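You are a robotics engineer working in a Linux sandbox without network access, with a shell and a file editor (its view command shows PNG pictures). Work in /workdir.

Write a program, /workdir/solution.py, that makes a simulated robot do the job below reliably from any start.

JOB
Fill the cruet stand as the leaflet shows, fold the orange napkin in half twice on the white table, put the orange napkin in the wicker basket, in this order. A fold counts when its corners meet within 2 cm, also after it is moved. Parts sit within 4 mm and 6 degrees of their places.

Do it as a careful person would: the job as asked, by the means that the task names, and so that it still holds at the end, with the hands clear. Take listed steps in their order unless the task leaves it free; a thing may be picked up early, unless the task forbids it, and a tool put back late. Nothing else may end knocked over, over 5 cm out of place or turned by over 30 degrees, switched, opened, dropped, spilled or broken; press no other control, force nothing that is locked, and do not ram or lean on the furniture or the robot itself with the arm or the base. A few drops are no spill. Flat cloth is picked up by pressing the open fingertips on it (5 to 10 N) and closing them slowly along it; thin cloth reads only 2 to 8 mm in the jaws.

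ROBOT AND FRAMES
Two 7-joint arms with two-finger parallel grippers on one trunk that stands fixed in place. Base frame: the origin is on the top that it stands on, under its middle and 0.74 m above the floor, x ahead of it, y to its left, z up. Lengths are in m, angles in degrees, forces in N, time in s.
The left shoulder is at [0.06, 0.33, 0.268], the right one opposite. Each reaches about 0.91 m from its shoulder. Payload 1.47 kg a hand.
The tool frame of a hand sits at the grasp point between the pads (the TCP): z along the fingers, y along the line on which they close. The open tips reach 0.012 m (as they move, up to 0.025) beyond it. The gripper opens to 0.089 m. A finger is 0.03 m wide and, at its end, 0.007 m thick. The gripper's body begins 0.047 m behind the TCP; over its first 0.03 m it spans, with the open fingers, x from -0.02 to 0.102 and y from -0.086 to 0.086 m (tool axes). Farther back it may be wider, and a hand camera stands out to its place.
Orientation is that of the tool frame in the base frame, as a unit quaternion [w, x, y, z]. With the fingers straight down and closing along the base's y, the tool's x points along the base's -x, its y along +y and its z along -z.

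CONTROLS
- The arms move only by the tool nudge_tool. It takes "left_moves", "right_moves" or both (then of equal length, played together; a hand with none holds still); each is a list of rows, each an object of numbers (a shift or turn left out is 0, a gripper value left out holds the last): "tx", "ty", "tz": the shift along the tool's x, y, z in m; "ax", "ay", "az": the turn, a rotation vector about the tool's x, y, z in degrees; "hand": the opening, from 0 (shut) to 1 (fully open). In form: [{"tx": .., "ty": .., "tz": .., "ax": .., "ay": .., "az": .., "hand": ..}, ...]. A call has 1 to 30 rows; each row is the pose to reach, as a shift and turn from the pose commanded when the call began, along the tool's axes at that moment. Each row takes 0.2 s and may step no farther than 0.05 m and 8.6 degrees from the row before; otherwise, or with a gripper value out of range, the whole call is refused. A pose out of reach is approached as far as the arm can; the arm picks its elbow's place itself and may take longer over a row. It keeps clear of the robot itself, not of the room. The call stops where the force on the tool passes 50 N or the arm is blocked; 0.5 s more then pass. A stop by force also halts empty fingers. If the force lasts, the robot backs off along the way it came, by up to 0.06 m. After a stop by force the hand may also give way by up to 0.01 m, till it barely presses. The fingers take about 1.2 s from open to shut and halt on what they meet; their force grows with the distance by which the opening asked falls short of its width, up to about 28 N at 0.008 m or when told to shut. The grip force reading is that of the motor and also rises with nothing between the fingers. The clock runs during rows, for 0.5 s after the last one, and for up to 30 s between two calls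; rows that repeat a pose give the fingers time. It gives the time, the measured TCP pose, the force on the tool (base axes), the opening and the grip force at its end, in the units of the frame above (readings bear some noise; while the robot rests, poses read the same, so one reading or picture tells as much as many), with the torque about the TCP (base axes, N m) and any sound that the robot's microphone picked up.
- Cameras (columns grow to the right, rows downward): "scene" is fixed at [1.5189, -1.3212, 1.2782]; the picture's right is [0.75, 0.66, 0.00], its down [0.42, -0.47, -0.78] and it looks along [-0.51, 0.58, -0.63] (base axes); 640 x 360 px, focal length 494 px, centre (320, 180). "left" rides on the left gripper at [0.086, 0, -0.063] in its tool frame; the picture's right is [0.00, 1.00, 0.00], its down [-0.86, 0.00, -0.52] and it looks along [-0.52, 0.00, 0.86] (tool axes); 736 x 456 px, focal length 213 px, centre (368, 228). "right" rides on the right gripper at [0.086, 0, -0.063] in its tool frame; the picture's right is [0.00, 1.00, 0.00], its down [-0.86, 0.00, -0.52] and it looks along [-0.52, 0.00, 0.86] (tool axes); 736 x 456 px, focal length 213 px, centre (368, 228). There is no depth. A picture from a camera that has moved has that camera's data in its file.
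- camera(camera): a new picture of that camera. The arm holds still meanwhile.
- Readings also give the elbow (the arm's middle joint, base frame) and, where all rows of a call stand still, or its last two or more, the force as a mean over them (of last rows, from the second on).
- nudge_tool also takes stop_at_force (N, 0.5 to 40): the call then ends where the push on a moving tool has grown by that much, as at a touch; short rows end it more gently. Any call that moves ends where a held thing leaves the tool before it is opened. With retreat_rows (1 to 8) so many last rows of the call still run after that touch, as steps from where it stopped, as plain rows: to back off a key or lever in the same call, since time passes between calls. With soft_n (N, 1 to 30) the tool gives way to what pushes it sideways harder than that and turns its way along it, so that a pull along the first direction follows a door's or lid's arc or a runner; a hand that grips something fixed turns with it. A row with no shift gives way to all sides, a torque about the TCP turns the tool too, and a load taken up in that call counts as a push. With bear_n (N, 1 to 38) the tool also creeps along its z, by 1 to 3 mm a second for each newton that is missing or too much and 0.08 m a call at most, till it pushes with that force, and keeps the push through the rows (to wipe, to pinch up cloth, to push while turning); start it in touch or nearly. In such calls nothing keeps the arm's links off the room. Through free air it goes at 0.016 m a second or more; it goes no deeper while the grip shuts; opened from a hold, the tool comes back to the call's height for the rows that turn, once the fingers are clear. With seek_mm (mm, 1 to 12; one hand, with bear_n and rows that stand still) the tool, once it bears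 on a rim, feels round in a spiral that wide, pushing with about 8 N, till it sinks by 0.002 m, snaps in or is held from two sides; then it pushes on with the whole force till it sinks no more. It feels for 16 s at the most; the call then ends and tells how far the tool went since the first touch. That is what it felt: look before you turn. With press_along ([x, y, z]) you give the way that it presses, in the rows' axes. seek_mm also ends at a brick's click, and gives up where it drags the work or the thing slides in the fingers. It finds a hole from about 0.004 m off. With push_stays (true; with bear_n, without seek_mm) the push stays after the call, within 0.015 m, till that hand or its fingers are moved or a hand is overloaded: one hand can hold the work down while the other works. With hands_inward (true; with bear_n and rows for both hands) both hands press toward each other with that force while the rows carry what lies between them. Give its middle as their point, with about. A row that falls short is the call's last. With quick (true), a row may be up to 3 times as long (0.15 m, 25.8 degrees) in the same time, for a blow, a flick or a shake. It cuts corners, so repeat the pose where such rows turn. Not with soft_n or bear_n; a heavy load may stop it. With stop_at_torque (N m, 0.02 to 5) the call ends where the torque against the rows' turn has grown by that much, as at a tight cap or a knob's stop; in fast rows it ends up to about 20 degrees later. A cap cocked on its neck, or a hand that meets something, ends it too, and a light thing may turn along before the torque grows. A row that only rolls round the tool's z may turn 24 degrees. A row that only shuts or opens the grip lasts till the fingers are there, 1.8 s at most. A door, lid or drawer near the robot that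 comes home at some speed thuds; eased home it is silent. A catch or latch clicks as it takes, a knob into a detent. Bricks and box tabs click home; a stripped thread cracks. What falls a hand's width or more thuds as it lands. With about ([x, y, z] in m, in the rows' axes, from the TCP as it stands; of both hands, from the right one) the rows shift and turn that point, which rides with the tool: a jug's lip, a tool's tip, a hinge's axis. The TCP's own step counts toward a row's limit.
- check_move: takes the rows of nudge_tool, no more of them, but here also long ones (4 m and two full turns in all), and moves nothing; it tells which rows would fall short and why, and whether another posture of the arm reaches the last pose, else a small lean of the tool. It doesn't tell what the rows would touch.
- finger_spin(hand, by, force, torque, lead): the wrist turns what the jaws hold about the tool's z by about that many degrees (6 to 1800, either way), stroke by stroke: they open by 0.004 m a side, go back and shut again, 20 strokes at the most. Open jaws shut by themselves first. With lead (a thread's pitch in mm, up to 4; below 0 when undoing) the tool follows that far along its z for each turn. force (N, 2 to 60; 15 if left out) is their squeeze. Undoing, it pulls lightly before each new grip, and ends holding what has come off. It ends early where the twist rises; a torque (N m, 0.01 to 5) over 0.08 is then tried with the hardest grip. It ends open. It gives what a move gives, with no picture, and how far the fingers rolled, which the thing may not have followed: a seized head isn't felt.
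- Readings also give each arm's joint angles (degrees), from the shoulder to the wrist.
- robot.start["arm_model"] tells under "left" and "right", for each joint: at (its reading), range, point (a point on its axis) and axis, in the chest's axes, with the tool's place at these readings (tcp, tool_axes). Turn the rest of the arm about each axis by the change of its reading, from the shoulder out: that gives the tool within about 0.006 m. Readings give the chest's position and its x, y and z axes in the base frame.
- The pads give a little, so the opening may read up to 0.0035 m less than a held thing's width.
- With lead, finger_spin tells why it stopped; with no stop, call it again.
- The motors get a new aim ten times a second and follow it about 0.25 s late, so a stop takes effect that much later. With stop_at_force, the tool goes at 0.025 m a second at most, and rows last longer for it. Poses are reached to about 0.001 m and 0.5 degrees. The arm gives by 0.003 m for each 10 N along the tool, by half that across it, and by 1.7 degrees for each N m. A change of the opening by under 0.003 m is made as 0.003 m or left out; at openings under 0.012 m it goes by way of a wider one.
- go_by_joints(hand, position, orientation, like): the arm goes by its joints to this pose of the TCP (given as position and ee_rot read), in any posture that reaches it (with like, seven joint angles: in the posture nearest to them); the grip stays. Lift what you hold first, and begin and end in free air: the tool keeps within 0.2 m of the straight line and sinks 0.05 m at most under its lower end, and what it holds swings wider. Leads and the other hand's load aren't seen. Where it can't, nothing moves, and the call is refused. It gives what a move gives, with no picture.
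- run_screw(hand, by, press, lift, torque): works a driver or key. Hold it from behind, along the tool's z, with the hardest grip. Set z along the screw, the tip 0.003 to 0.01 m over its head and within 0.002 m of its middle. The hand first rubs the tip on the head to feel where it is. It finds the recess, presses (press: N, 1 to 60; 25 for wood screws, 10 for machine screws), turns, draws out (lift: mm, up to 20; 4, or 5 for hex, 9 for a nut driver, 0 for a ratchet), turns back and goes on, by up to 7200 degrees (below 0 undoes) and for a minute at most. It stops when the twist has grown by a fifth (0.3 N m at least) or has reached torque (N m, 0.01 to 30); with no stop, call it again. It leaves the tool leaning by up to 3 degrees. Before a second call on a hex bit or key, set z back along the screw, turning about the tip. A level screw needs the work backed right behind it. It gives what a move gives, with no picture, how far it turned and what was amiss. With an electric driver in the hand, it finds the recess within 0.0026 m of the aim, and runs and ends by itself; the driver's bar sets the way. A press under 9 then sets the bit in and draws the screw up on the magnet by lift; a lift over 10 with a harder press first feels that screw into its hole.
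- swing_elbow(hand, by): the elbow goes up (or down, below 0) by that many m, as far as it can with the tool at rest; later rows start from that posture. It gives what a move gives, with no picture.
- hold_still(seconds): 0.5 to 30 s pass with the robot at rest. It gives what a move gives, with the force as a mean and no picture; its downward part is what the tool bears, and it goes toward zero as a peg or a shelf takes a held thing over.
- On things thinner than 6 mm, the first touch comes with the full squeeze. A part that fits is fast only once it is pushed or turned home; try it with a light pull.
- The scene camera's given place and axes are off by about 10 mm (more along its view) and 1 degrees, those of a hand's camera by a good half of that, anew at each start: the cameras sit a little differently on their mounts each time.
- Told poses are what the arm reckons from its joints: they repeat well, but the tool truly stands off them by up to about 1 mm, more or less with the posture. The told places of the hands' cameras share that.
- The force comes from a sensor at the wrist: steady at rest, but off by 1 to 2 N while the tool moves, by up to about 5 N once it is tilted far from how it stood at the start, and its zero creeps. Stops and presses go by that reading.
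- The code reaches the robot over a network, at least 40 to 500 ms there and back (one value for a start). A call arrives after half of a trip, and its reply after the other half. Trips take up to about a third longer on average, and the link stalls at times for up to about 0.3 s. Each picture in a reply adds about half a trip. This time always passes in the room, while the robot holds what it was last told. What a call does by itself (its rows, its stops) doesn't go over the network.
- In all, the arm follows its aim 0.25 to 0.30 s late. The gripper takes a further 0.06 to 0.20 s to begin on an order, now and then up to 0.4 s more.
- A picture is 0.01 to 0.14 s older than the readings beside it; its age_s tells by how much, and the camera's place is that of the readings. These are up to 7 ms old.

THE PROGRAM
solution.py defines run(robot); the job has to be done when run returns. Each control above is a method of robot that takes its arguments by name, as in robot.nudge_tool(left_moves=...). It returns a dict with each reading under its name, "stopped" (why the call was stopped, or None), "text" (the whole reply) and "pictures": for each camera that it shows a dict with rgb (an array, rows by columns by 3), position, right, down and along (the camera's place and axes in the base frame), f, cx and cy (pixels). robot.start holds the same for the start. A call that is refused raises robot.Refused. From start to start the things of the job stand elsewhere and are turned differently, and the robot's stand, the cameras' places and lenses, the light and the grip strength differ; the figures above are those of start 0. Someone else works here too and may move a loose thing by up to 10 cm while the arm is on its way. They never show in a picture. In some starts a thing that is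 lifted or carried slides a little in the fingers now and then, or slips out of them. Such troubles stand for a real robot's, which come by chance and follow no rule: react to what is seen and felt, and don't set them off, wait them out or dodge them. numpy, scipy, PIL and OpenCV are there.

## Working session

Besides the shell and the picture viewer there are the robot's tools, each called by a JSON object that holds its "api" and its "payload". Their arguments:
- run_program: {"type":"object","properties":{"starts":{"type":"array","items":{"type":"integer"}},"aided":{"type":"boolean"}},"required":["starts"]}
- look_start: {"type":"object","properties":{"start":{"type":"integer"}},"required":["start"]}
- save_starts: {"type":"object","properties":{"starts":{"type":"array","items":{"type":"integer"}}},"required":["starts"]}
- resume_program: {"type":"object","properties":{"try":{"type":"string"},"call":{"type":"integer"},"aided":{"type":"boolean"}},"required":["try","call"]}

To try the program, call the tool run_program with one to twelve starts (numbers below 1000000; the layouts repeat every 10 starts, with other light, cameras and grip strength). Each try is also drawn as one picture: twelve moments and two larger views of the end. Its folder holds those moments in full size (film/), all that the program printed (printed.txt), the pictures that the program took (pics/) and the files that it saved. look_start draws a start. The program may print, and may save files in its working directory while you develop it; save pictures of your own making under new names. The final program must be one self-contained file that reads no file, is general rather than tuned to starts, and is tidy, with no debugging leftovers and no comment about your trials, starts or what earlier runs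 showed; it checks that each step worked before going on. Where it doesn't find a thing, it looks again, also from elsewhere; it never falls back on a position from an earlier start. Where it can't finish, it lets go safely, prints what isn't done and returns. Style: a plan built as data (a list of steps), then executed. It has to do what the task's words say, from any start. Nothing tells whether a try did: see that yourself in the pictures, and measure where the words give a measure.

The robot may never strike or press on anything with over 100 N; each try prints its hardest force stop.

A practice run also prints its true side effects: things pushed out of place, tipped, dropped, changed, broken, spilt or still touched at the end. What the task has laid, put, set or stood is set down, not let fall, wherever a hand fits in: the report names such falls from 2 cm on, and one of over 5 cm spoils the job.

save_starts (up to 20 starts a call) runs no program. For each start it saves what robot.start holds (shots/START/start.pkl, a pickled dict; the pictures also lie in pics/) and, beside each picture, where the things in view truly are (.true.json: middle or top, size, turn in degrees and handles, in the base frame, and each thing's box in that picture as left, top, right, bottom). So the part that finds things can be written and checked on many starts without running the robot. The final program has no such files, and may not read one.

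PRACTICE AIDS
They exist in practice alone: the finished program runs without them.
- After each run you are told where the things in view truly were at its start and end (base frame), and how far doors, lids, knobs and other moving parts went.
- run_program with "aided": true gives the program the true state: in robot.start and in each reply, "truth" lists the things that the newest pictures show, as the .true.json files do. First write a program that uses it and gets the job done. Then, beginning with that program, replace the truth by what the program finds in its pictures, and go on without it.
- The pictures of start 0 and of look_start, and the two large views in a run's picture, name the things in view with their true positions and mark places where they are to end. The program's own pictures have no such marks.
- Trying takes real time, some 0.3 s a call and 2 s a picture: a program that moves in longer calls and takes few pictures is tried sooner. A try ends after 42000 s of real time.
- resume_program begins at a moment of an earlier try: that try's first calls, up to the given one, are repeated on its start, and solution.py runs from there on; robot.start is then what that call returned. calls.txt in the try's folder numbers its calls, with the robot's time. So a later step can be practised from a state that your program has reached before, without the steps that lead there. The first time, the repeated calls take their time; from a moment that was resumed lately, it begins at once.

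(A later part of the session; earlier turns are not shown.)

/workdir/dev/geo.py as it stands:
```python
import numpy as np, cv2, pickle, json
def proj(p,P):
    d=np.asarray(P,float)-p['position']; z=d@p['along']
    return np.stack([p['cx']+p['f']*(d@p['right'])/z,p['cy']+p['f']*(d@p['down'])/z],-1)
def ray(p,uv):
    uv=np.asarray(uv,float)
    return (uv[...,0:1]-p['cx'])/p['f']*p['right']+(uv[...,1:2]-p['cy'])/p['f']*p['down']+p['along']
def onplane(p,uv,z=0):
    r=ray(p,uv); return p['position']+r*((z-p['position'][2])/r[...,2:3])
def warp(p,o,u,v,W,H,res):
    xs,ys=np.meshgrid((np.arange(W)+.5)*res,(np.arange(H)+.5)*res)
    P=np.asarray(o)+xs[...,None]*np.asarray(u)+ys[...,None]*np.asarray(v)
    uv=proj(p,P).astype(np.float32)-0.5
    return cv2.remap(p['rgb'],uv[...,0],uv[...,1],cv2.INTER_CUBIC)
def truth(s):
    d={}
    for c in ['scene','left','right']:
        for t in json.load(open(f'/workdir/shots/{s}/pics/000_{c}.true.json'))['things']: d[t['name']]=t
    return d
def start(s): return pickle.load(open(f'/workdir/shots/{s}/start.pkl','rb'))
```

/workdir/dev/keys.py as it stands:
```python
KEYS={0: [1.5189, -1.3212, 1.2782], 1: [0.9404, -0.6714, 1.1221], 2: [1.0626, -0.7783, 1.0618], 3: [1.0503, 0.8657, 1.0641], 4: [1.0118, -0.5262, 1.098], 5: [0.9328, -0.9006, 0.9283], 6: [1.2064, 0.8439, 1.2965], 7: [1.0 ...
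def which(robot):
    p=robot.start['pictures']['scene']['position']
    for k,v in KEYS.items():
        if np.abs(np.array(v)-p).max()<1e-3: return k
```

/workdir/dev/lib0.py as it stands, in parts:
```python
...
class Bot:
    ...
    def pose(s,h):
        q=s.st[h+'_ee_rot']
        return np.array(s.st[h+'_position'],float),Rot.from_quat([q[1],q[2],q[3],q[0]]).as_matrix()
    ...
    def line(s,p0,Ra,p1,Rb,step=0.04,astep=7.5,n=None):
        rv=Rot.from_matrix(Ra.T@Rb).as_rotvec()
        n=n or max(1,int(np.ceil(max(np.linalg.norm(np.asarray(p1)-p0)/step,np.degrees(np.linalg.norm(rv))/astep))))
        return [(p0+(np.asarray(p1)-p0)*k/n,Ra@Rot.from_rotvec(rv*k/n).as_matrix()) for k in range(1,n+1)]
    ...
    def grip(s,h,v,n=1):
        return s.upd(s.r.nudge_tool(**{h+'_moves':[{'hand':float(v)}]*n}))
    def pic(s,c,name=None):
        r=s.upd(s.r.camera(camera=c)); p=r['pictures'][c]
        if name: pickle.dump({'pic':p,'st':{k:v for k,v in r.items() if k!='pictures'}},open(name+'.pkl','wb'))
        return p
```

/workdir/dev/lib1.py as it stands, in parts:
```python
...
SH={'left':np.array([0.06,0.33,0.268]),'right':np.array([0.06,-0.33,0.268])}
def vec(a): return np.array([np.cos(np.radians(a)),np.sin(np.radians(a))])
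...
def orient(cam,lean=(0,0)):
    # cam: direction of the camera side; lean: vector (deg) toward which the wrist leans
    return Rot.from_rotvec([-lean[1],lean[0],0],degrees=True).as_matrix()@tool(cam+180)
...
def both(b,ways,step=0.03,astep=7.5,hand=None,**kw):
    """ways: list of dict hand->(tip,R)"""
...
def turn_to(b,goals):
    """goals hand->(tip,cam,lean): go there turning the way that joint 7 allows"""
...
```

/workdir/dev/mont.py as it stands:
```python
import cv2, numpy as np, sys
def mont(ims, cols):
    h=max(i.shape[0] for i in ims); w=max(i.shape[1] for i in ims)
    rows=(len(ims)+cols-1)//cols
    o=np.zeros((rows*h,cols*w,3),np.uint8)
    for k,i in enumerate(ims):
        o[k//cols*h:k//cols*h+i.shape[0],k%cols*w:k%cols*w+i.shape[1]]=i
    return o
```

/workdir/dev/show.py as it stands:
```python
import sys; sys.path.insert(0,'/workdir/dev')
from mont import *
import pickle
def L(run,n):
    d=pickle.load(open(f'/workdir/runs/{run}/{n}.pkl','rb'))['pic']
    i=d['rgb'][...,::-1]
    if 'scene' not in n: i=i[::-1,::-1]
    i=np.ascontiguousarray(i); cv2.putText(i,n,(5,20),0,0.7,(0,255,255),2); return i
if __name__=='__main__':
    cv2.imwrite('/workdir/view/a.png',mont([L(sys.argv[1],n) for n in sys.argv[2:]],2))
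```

View /workdir/view/a.png

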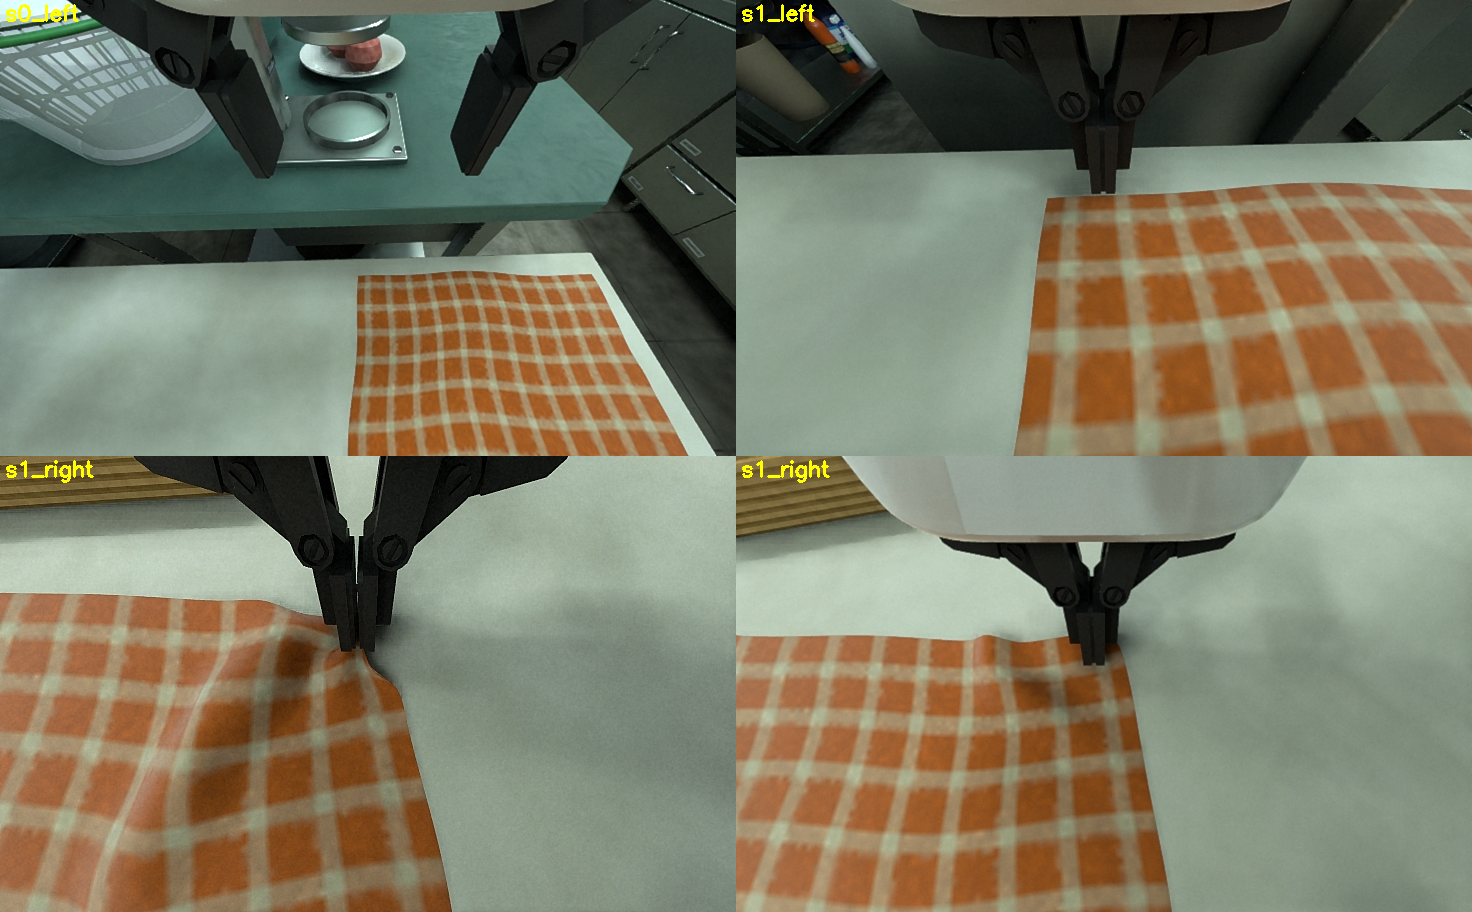

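View /workdir/view/b.png

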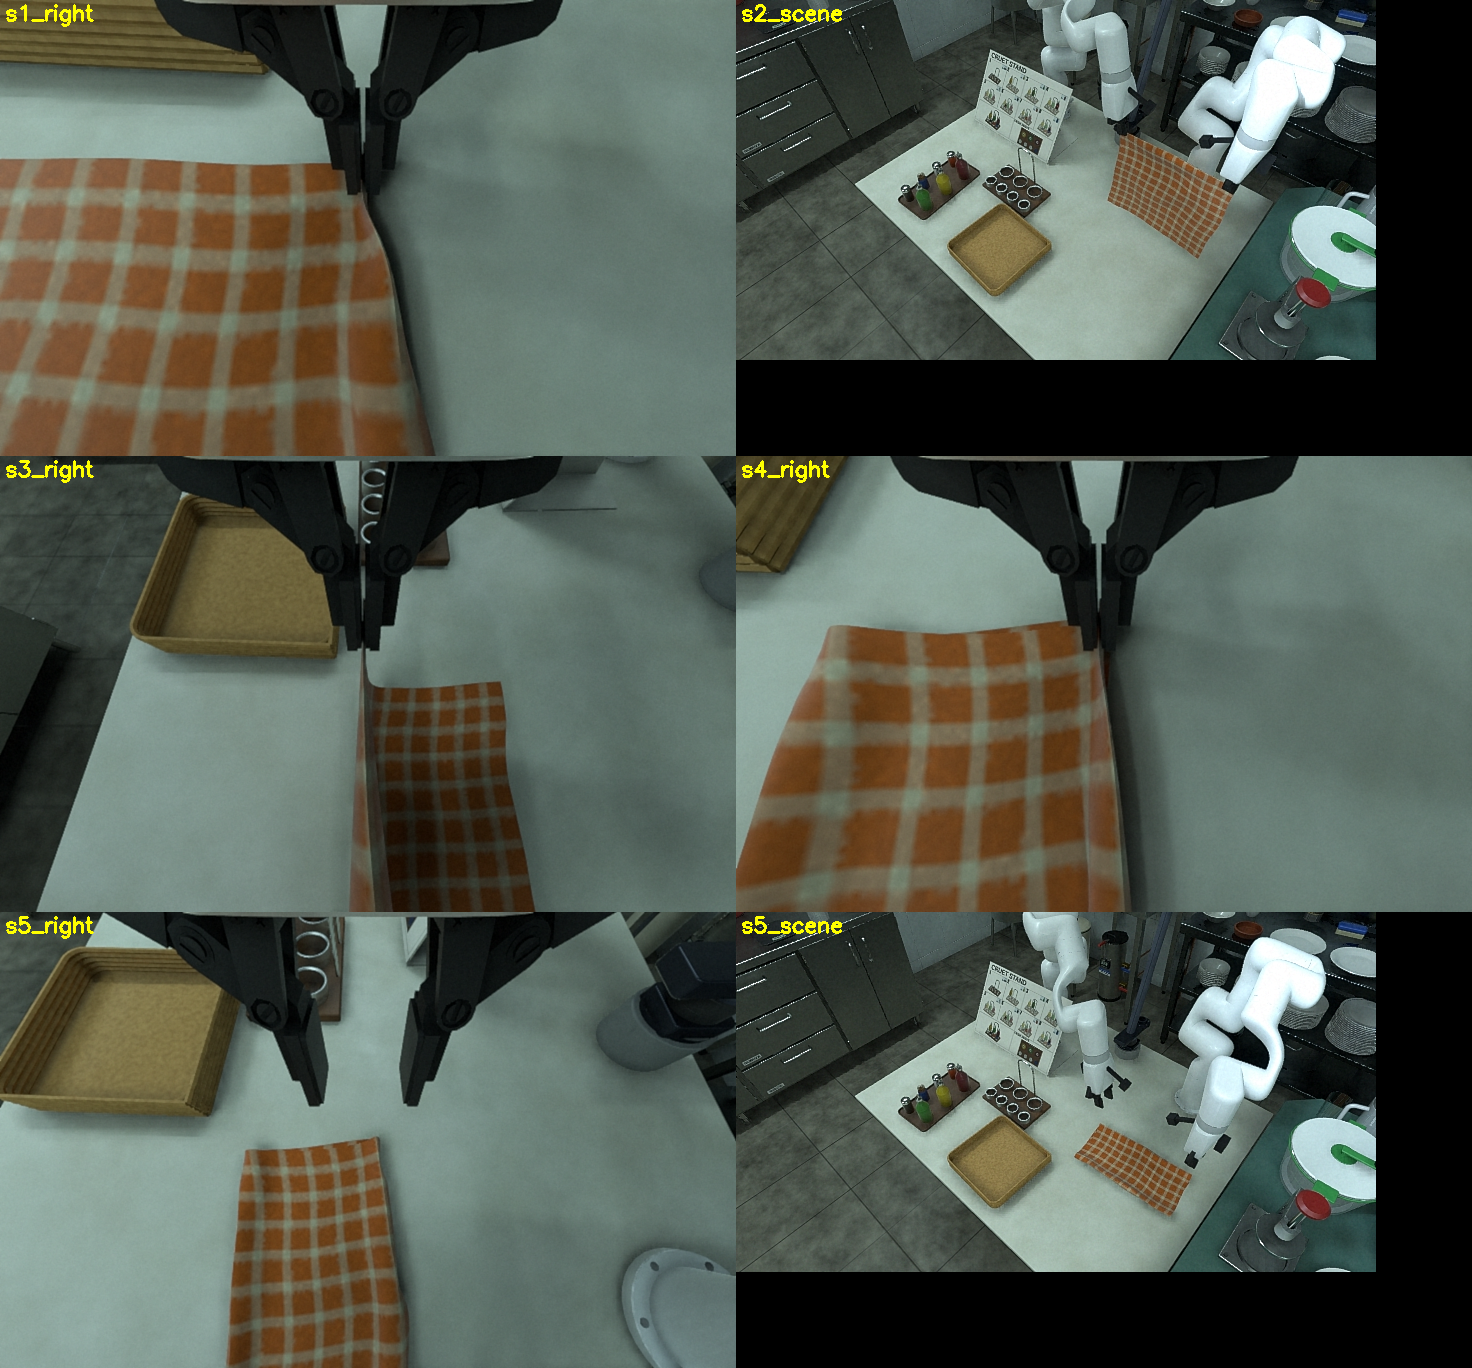

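```bash
cd /workdir; cat > dev/e4.py <<'E'
def run(robot):
    import sys
    sys.stdout=open('log.txt','w')
    b=Bot(robot)
    both(b,[{h:([*b.pose(h)[0][:2],0.34],b.pose(h)[1]) for h in SH}],step=0.045)
    turn_to(b,{'right':([0.5,-0.1,0.33],-90,(0,0)),'left':([0.5,0.25,0.3],90,(0,0))})
    both(b,[{'right':([0.45,0.02,0.15],orient(-90)),'left':([0.45,0.22,0.29],orient(90,(0,59)))}],step=0.045)
    for cam in (-90,0,90,170):
        turn_to(b,{'right':([0.45,0.02,0.15],cam,(0,0))})
        b.pic('left',f'g{cam}_left')
        if cam==-90 or cam==0:
            for o in (0.5,0.0,1.0):
                b.grip('right',o); b.pic('left',f'g{cam}_{o}_left'); b.pic('right',f'g{cam}_{o}_right')
    both(b,[{'right':([0.5,-0.1,0.25],b.pose('right')[1]),'left':([0.45,0.3,0.3],orient(90))}],step=0.045)
    c=np.array([0.485,-0.145])
    for i,(cam,d,z,lean) in enumerate([(160,0.0,0.2,20),(90,0.0,0.2,20),(0,0.03,0.2,20),(-90,0.0,0.2,20),(-60,0.06,0.17,0),(0,0.1,0.08,0),(0,0.03,0.12,10)]):
        turn_to(b,{'right':([*(c+vec(cam)*d),z],cam,-vec(cam)*lean)})
        b.pic('right',f'st{i}_right')
    both(b,[{'right':([0.55,-0.145,0.22],orient(0))}])
    for i,(p,cam,lean) in enumerate([([0.68,-0.37,0.2],0,(-25,0)),([0.66,-0.42,0.18],-90,(0,0)),([0.66,-0.52,0.15],-90,(0,-10)),([0.62,-0.55,0.12],-90,(0,-40)),([0.62,-0.55,0.2],-90,(0,0)),([0.6,-0.3,0.2],90,(0,0))]):
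        turn_to(b,{'right':(p,cam,lean)})
        b.pic('right',f'tr{i}_right')
E
cat dev/lib0.py dev/keys.py dev/lib1.py dev/e4.py > solution.py
```

```text
(no output)
```

{"api": "run_program", "payload": {"starts": [0]}}

```text
start 0: the program ran to its end; ended at 72 s after 59 calls; force stops 0; side effects: none; picture: runs/006_start0/film.png
truly, at the start (base frame, m): cruet stand middle [0.485, -0.145, 0.082], turned 90.0 degrees; table oil bottle middle [0.676, -0.338, 0.068], turned 81.0 degrees; green sauce bottle middle [0.765, -0.353, 0.068], turned 81.0 degrees; table vinegar bottle middle [0.587, -0.323, 0.068], turned 81.0 degrees; table salt shaker middle [0.629, -0.406, 0.037], turned 81.0 degrees; table pepper shaker middle [0.767, -0.429, 0.037], turned 81.0 degrees; table paprika shaker middle [0.56, -0.394, 0.037], turned 81.0 degrees; toothpick holder middle [0.698, -0.418, 0.037], turned 81.0 degrees; orange napkin middle [0.663, 0.375, 0.0], its own corners [[0.838, 0.196, 0.001], [0.839, 0.54, 0.001], [0.497, 0.547, 0.001], [0.496, 0.203, 0.001]], 100% lying open; white table top [0.39, -0.025, 0.0], turned 90.0 degrees; wicker basket inside top [0.7, 0.006, 0.004], turned 94.0 degrees; cruet leaflet middle [0.229, -0.368, 0.133], turned 86.0 degrees
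truly, at the end (base frame, m): cruet stand middle [0.485, -0.145, 0.082], turned 90.0 degrees; table oil bottle middle [0.676, -0.338, 0.068], turned 81.0 degrees; green sauce bottle middle [0.765, -0.353, 0.068], turned 81.0 degrees; table vinegar bottle middle [0.587, -0.323, 0.068], turned 81.0 degrees; table salt shaker middle [0.629, -0.406, 0.037], turned 81.0 degrees; table pepper shaker middle [0.767, -0.429, 0.037], turned 81.0 degrees; table paprika shaker middle [0.56, -0.394, 0.037], turned 81.0 degrees; toothpick holder middle [0.698, -0.418, 0.037], turned 81.0 degrees; orange napkin middle [0.663, 0.375, 0.0], its own corners [[0.838, 0.196, 0.001], [0.839, 0.54, 0.001], [0.497, 0.547, 0.001], [0.496, 0.203, 0.001]], 100% lying open; white table top [0.39, -0.025, 0.0], turned 90.0 degrees; wicker basket inside top [0.7, 0.006, 0.004], turned 94.0 degrees; brown cruet tray middle [0.671, -0.37, 0.006], turned 81.0 degrees; wicker basket middle [0.7, 0.006, 0.019], turned 94.0 degrees; cruet leaflet middle [0.238, -0.374, 0.133], turned 85.0 degrees; burger press plunger middle [0.49, 0.72, 0.302], slid to -0.0 (shut 0.0, open 0.085)
truly, parts that move: burger press plunger slides from 0 (shut) to 85 (open) mm: -0 at the start, -0 to -0 on the way, -0 at the end; take-away box inner wall turns from 90 (shut) to 0 (open) degrees: 0 at the start, 0 to 0 on the way, 0 at the end
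```

```bash
cd /workdir; cat runs/006_start0/log.txt; python3 - <<'E'
import sys; sys.path.insert(0,'dev')
from show import *
from geo import *
from scipy.spatial.transform import Rotation as Rot
ims=[]
for n in ['g0_1.0_left','g-90_1.0_left','g-90_0.5_left','g-90_0.0_left']:
    p=pickle.load(open(f'runs/006_start0/{n}.pkl','rb'))['pic']
    i=warp(p,[0.45+0.15,0.02,0.175+0.30],[-1,0,0],[0,0,-1],600,700,0.0005)[...,::-1]
    i=(255*(i/255.)**0.6).astype(np.uint8).copy()
    for k in range(-14,15,2): cv2.line(i,(300-k*20,690),(300-k*20,700),(0,255,255)); cv2.putText(i,str(k),(292-k*20,685),0,0.4,(0,255,255))
    for k in range(-4,30,2): cv2.line(i,(0,600-k*20),(600,600-k*20),(0,120,120) ); cv2.putText(i,str(k),(2,600-k*20),0,0.4,(0,255,255))
    ims.append(i)
cv2.imwrite('view/a.png',mont(ims,2))
E
```

```text
(no output)
```

View /workdir/view/a.png

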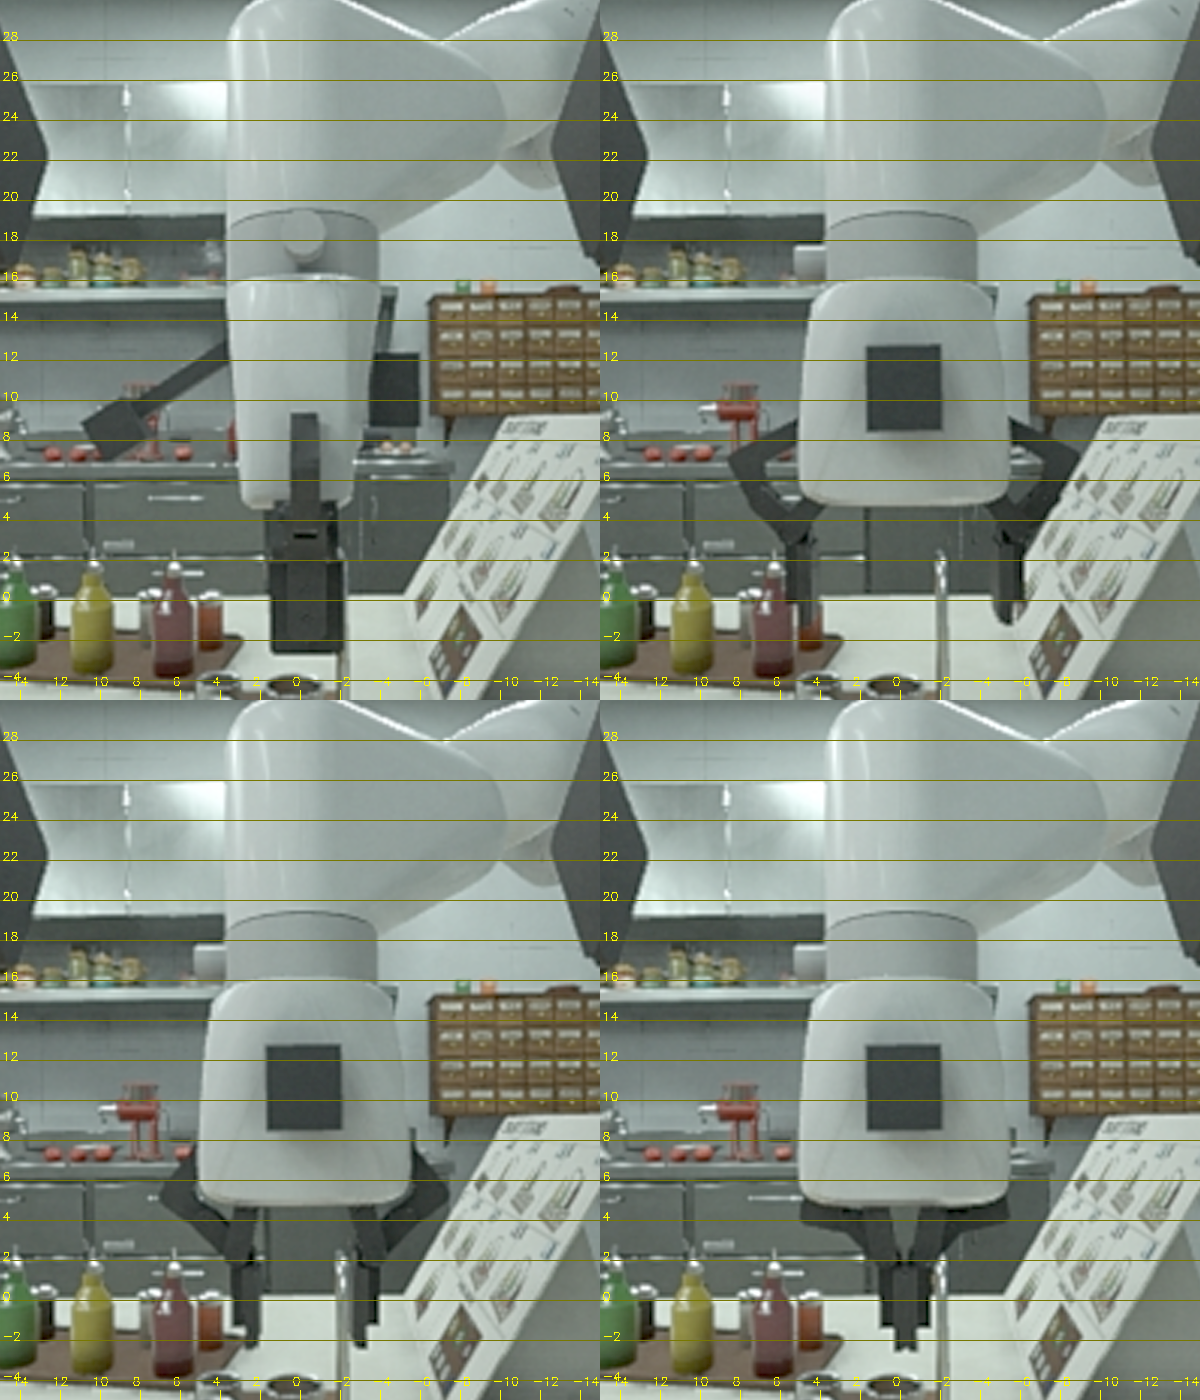

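```bash
cd /workdir; python3 - <<'E'
import sys; sys.path.insert(0,'dev')
from show import *
from geo import *
cv2.imwrite('view/a.png',mont([L('006_start0',n+'_right') for n in ['st0','st1','st2','st5','tr0','tr3']],2))
for z in [0.1,0.11,0.12,0.125,0.13,0.14]:
    p=pickle.load(open('/workdir/runs/005_start0/s0_left.pkl','rb'))['pic']; a=onplane(p,[[736-0,456-221],[736-570,456-208]],z)
    p=pickle.load(open('/workdir/runs/004_start0/s5_left.pkl','rb'))['pic']; b=onplane(p,[[736-(368+170/2),456-305/2],[736-(368+580/2),456-910/2]],z)
    print(z,np.round(np.vstack([a,b])[:,:2],3).tolist())
E
```

```text
0.1 [[0.083, 0.589], [0.761, 0.595], [0.396, 0.601], [0.75, 0.603]]
0.11 [[0.104, 0.583], [0.749, 0.588], [0.417, 0.592], [0.75, 0.594]]
0.12 [[0.125, 0.576], [0.737, 0.581], [0.439, 0.583], [0.75, 0.584]]
0.125 [[0.135, 0.572], [0.731, 0.577], [0.45, 0.578], [0.75, 0.58]]
0.13 [[0.145, 0.569], [0.725, 0.573], [0.461, 0.573], [0.75, 0.575]]
0.14 [[0.166, 0.562], [0.714, 0.566], [0.483, 0.564], [0.75, 0.565]]
```

View /workdir/view/a.png

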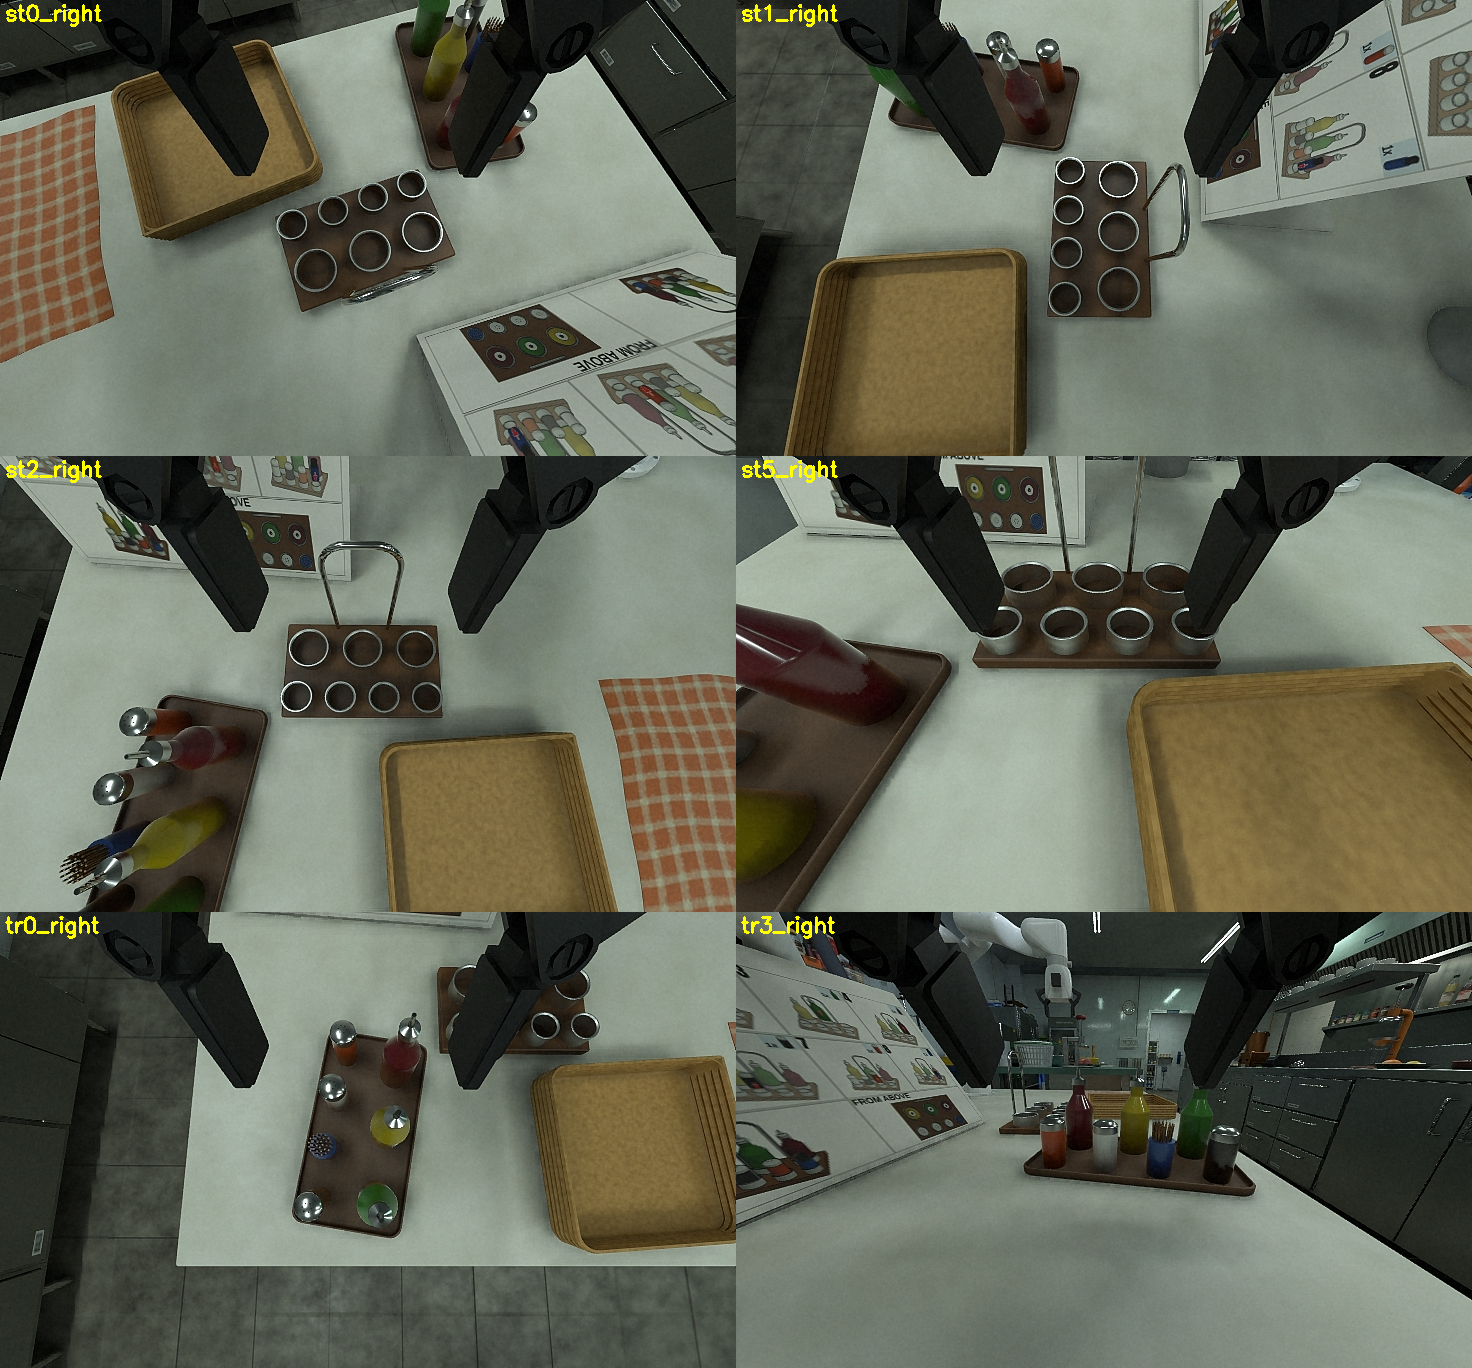

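```bash
cd /workdir; cat > dev/fitgeo.py <<'E'
import sys; sys.path.insert(0,'/workdir/dev')
from geo import *
from mont import *
from scipy.spatial.transform import Rotation as Rot
from scipy.optimize import least_squares
from scipy.ndimage import map_coordinates, gaussian_filter
pics=[pickle.load(open(f'/workdir/runs/006_start0/st{i}_right.pkl','rb'))['pic'] for i in range(7)]
pics+=[pickle.load(open(f'/workdir/runs/003_start0/a{i}.pkl','rb'))['pic'] for i in (1,6,7)]
G=[gaussian_filter(p['rgb'].astype(float).mean(2),0.7) for p in pics]
names='x y yaw tx ty tz rx ry rz k1 df bx bs br bz sx ss sr sz th hx hy'.split()
x0=np.array([0.485,-0.145,0,0,0,0,0,0,0,0,0, -0.022,0.072,0.0255,0.032, 0.044,0.055,0.019,0.032,0.012,0.068,0.11])
def cam(p,x,k):
    A=np.stack([p['right'],p['down'],p['along']],1); e=x[22+6*k:28+6*k]
    return p['position']+A@x[3:6]+e[:3],Rot.from_rotvec(e[3:]).as_matrix()@A@Rot.from_rotvec(x[6:9]).as_matrix()
def pr(p,x,k,P):
    c,A=cam(p,x,k); d=(P-c)@A; n=d[:,:2]/d[:,2:]
    n=n*(1+x[9]*(n**2).sum(1,keepdims=True))
    return n*p['f']*(1+x[10])+[p['cx']-.5,p['cy']-.5]
def model(x,c,da=0):
    bx,bs,br,bz,sx,ss,sr,sz,th,hx,hy=x[11:22]; P=[];K=[]
    a=np.linspace(0,2*np.pi,32,endpoint=False)+da
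    for cx,cy,r,z in [(bx,i*bs,br,bz) for i in(-1,0,1)]+[(sx,i*ss,sr,sz) for i in(-1.5,-.5,.5,1.5)]:
        P.append(np.stack([cx+r*np.cos(a),cy+r*np.sin(a),z+0*a],1)); K+=[0]*32
    t=np.linspace(-.9,.9,24)+da; cl=c[:2]-[0.485,-0.145]
    for n,d,hn,hd in [((1,0),(0,1),hx,hy),((0,1),(-1,0),hy,hx),((-1,0),(0,-1),hx,hy),((0,-1),(1,0),hy,hx)]:
        z=0 if cl@n>0.068*abs(n[0])+0.11*abs(n[1]) else th
        P.append(np.c_[np.array(n)*hn+np.outer(t*hd,d),z+0*t]); K+=[1]*24
    P=np.vstack(P); R=Rot.from_rotvec([0,0,x[2]]).as_matrix()
    return P@R.T+[x[0],x[1],0],np.array(K)
def measure(x,k,w):
    p=pics[k]; P,K=model(x,p['position']); uv=pr(p,x,k,P); t=pr(p,x,k,model(x,p['position'],1e-3)[0])-uv
    t/=np.linalg.norm(t,axis=1,keepdims=True); n=np.c_[-t[:,1],t[:,0]]
    s=np.arange(-w,w+.01,.25); Q=uv[:,None]+s[None,:,None]*n[:,None]
    I=lambda o: map_coordinates(G[k],[(Q+o*n[:,None])[...,1],(Q+o*n[:,None])[...,0]],order=1)
    d=np.linalg.norm(P-p['position'],axis=1).mean(); hw=0.003*213/d
    ridge=np.minimum(I(0)-I(hw),I(0)-I(-hw))*0.5+0.5*(I(0)-0.5*(I(hw)+I(-hw))); edge=I(.7)-I(-.7)
    S=np.where(K[:,None]==0,ridge,edge); j=S.argmax(1); ok=(S.max(1)>12)&(j>0)&(j<len(s)-1)
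    return uv+s[j][:,None]*n,n,ok
x=np.r_[x0,np.zeros(6*len(pics))]
for free_lens in (False,True):
  for w in (7,5,3,2,2,1.5):
    M=[measure(x,k,w) for k in range(len(pics))]
    def res(x):
        r=[(((pr(p,x,k,model(x,p['position'])[0])-m[0])*m[1]).sum(1))[m[2]] for k,(p,m) in enumerate(zip(pics,M))]
        return np.concatenate(r+[x[22:]/np.tile([3e-4]*3+[1.5e-3]*3,len(pics))*1.0,x[9:11]*(1 if free_lens else 1e5)])
    o=least_squares(res,x,loss='soft_l1',f_scale=.4,x_scale=1e-3,max_nfev=10); x=o.x
  r=res(x); print('rms',np.median(abs(r))*1.48,len(r)); print({n:round(float(v),4) for n,v in zip(names,x)}); print(np.round(x[22:].reshape(-1,6)*1000,1))
  if not free_lens: np.save('/workdir/dev/he0.npy',x[3:9])
ims=[]
for k in (2,5):
    uv=pr(pics[k],x,k,model(x,pics[k]['position'])[0]); i=cv2.resize(pics[k]['rgb'][...,::-1],None,fx=4,fy=4,interpolation=cv2.INTER_CUBIC)
    for q in (uv+.5)*4: cv2.circle(i,tuple(int(v) for v in q),1,(0,0,255),-1)
    c=(uv.mean(0)*4).astype(int); ims.append(i[max(0,c[1]-250):c[1]+250,c[0]-520:c[0]+520][::-1,::-1])
cv2.imwrite('/workdir/view/a.png',mont(ims,1))
E
python3 dev/fitgeo.py
```

```text
rms 0.3502116501031734 2963
{'x': 0.4841, 'y': -0.1461, 'yaw': -0.0014, 'tx': -0.0039, 'ty': 0.0004, 'tz': 0.0098, 'rx': -0.0032, 'ry': -0.0062, 'rz': -0.0074, 'k1': -0.0, 'df': 0.0, 'bx': -0.0236, 'bs': 0.0721, 'br': 0.0252, 'bz': 0.0318, 'sx': 0.0424, 'ss': 0.0561, 'sr': 0.0187, 'sz': 0.0314, 'th': 0.0115, 'hx': 0.0677, 'hy': 0.1096}
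[[-0.1  0.  -0.1  1.8  0.7 -1.3]
 [ 0.  -0.1 -0.2 -0.1 -0.3 -0.7]
 [ 0.  -0.  -0.  -0.2 -0.  -0.4]
 [-0.   0.  -0.   1.1  2.6 -0.1]
 [-0.  -0.1 -0.  -0.4  1.2  0.2]
 [ 0.   0.   0.   0.5 -0.   0.3]
 [-0.1 -0.   0.   0.6  0.3  0.8]
 [ 0.   0.   0.1  0.8 -0.1 -0. ]
 [ 0.   0.   0.1  1.   0.2  0.6]
 [ 0.1  0.1  0.   1.5 -0.2 -0.3]]
rms 0.35113674796586414 2962
{'x': 0.4841, 'y': -0.1461, 'yaw': -0.0017, 'tx': -0.0038, 'ty': 0.0004, 'tz': 0.0093, 'rx': -0.0034, 'ry': -0.0063, 'rz': -0.0072, 'k1': -0.0003, 'df': 0.0024, 'bx': -0.0236, 'bs': 0.0721, 'br': 0.0251, 'bz': 0.0318, 'sx': 0.0423, 'ss': 0.0561, 'sr': 0.0187, 'sz': 0.0315, 'th': 0.0115, 'hx': 0.0676, 'hy': 0.1095}
[[-0.1  0.  -0.1  1.6  0.6 -1.4]
 [ 0.  -0.1 -0.2 -0.1 -0.3 -0.7]
 [ 0.  -0.  -0.  -0.2 -0.1 -0.3]
 [-0.   0.  -0.   1.   2.5 -0.1]
 [-0.  -0.1 -0.  -0.3  1.   0.1]
 [-0.  -0.   0.   0.5  0.   0.3]
 [-0.1 -0.  -0.   0.5  0.3  0.7]
 [ 0.   0.   0.   1.1 -0.2 -0.1]
 [ 0.   0.   0.2  1.   0.1  0.6]
 [ 0.1  0.1  0.   1.4 -0.2 -0.3]]
```

View /workdir/view/a.png

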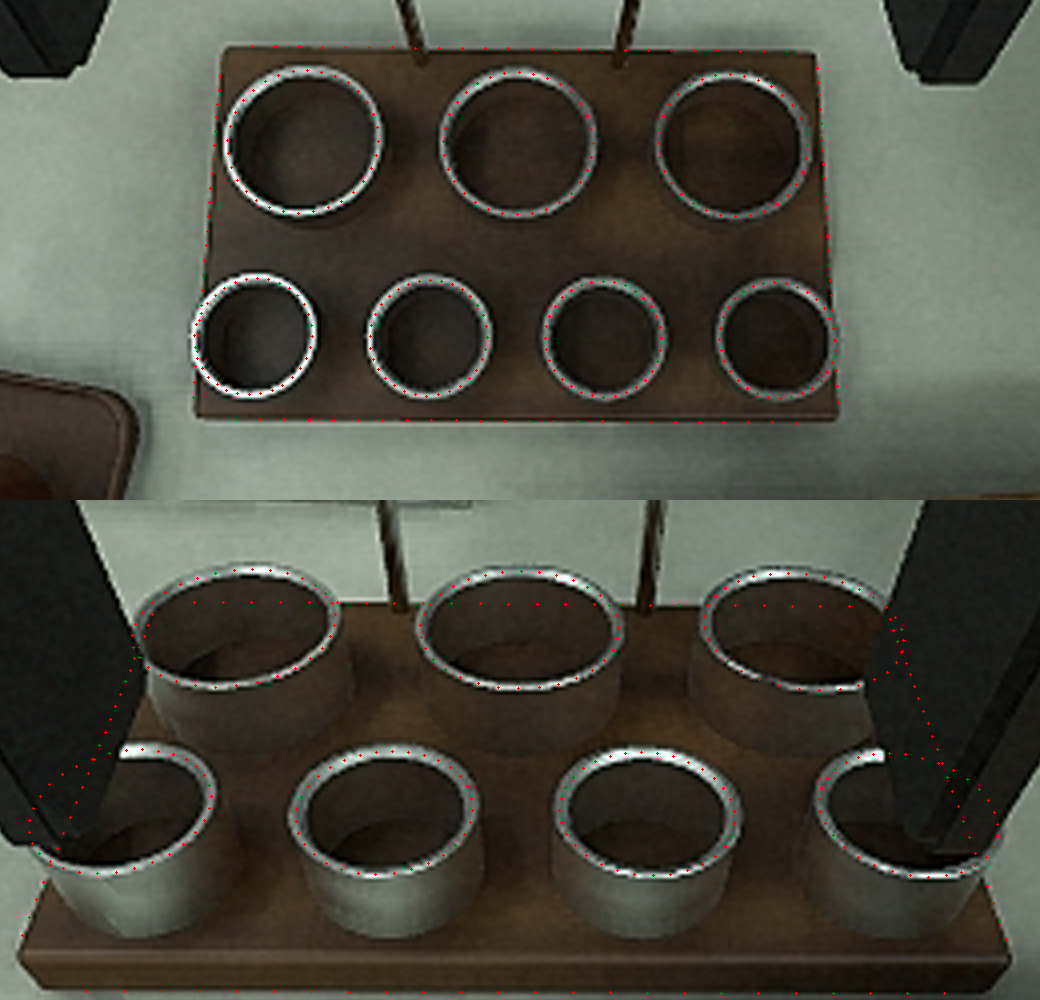

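```bash
cd /workdir; python3 - <<'E'
import sys; sys.path.insert(0,'dev')
from show import *
from geo import *
from scipy.spatial.transform import Rotation as Rot
he=np.load('dev/he0.npy')
def load(run,n):
    p=dict(pickle.load(open(f'runs/{run}/{n}.pkl','rb'))['pic'])
    A=np.stack([p['right'],p['down'],p['along']],1); p['position']=p['position']+A@he[:3]; A=A@Rot.from_rotvec(he[3:]).as_matrix()
    p['right'],p['down'],p['along']=A.T; return p
T=truth(0); ims=[]
p=load('003_start0','a9')
for n in ['table oil bottle','table salt shaker','toothpick holder']:
    c=np.array(T[n]['centre']); c[2]=0.004; d=c-p['position']; d[2]=0; d/=np.linalg.norm(d); u=np.array([d[1],-d[0],0])
    i=warp(p,c-u*0.035+[0,0,0.14],u,[0,0,-1],350,750,0.0002)[...,::-1]; i=(255*(i/255.)**0.6).astype(np.uint8).copy()
    for k in range(0,14): cv2.line(i,(0,700-k*50),(350,700-k*50),(0,120,120)); cv2.putText(i,str(k),(2,700-k*50),0,0.5,(0,255,255))
    for k in range(-3,4): cv2.line(i,(175+k*50,0),(175+k*50,750),(120,120,0))
    ims.append(i)
p=load('006_start0','st5_right')
p=load('006_start0','st2_right')
i=warp(p,[0.485-0.062,-0.145-0.07,0.175],[0,1,0],[0,0,-1],560,750,0.00025)[...,::-1].copy()
for k in range(0,18): cv2.line(i,(0,700-k*40),(560,700-k*40),(0,120,120)); cv2.putText(i,str(k),(2,700-k*40),0,0.5,(0,255,255))
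for k in range(-6,7): cv2.line(i,(280+k*40,0),(280+k*40,750),(120,120,0))
cv2.imwrite('view/a.png',np.hstack(ims+[i]))
# leaflet corners
p=load('003_start0','a1'); un=lambda x,y:[736-x,456-y]
print('foot',onplane(p,[un(262,209),un(466,222)],0.0).round(3), 'top',onplane(p,[un(226,18),un(500,28)],0.265).round(3))
p=load('006_start0','st2_right'); print('handle foot',onplane(p,[un(336,626-456),un(389,626-456)],0.012).round(4))
E
```

```text
foot [[ 0.308 -0.595  0.   ]
 [ 0.338 -0.159  0.   ]] top [[ 0.155 -0.576  0.265]
 [ 0.185 -0.181  0.265]]
handle foot [[ 0.419  -0.1858  0.012 ]
 [ 0.4182 -0.1078  0.012 ]]
```

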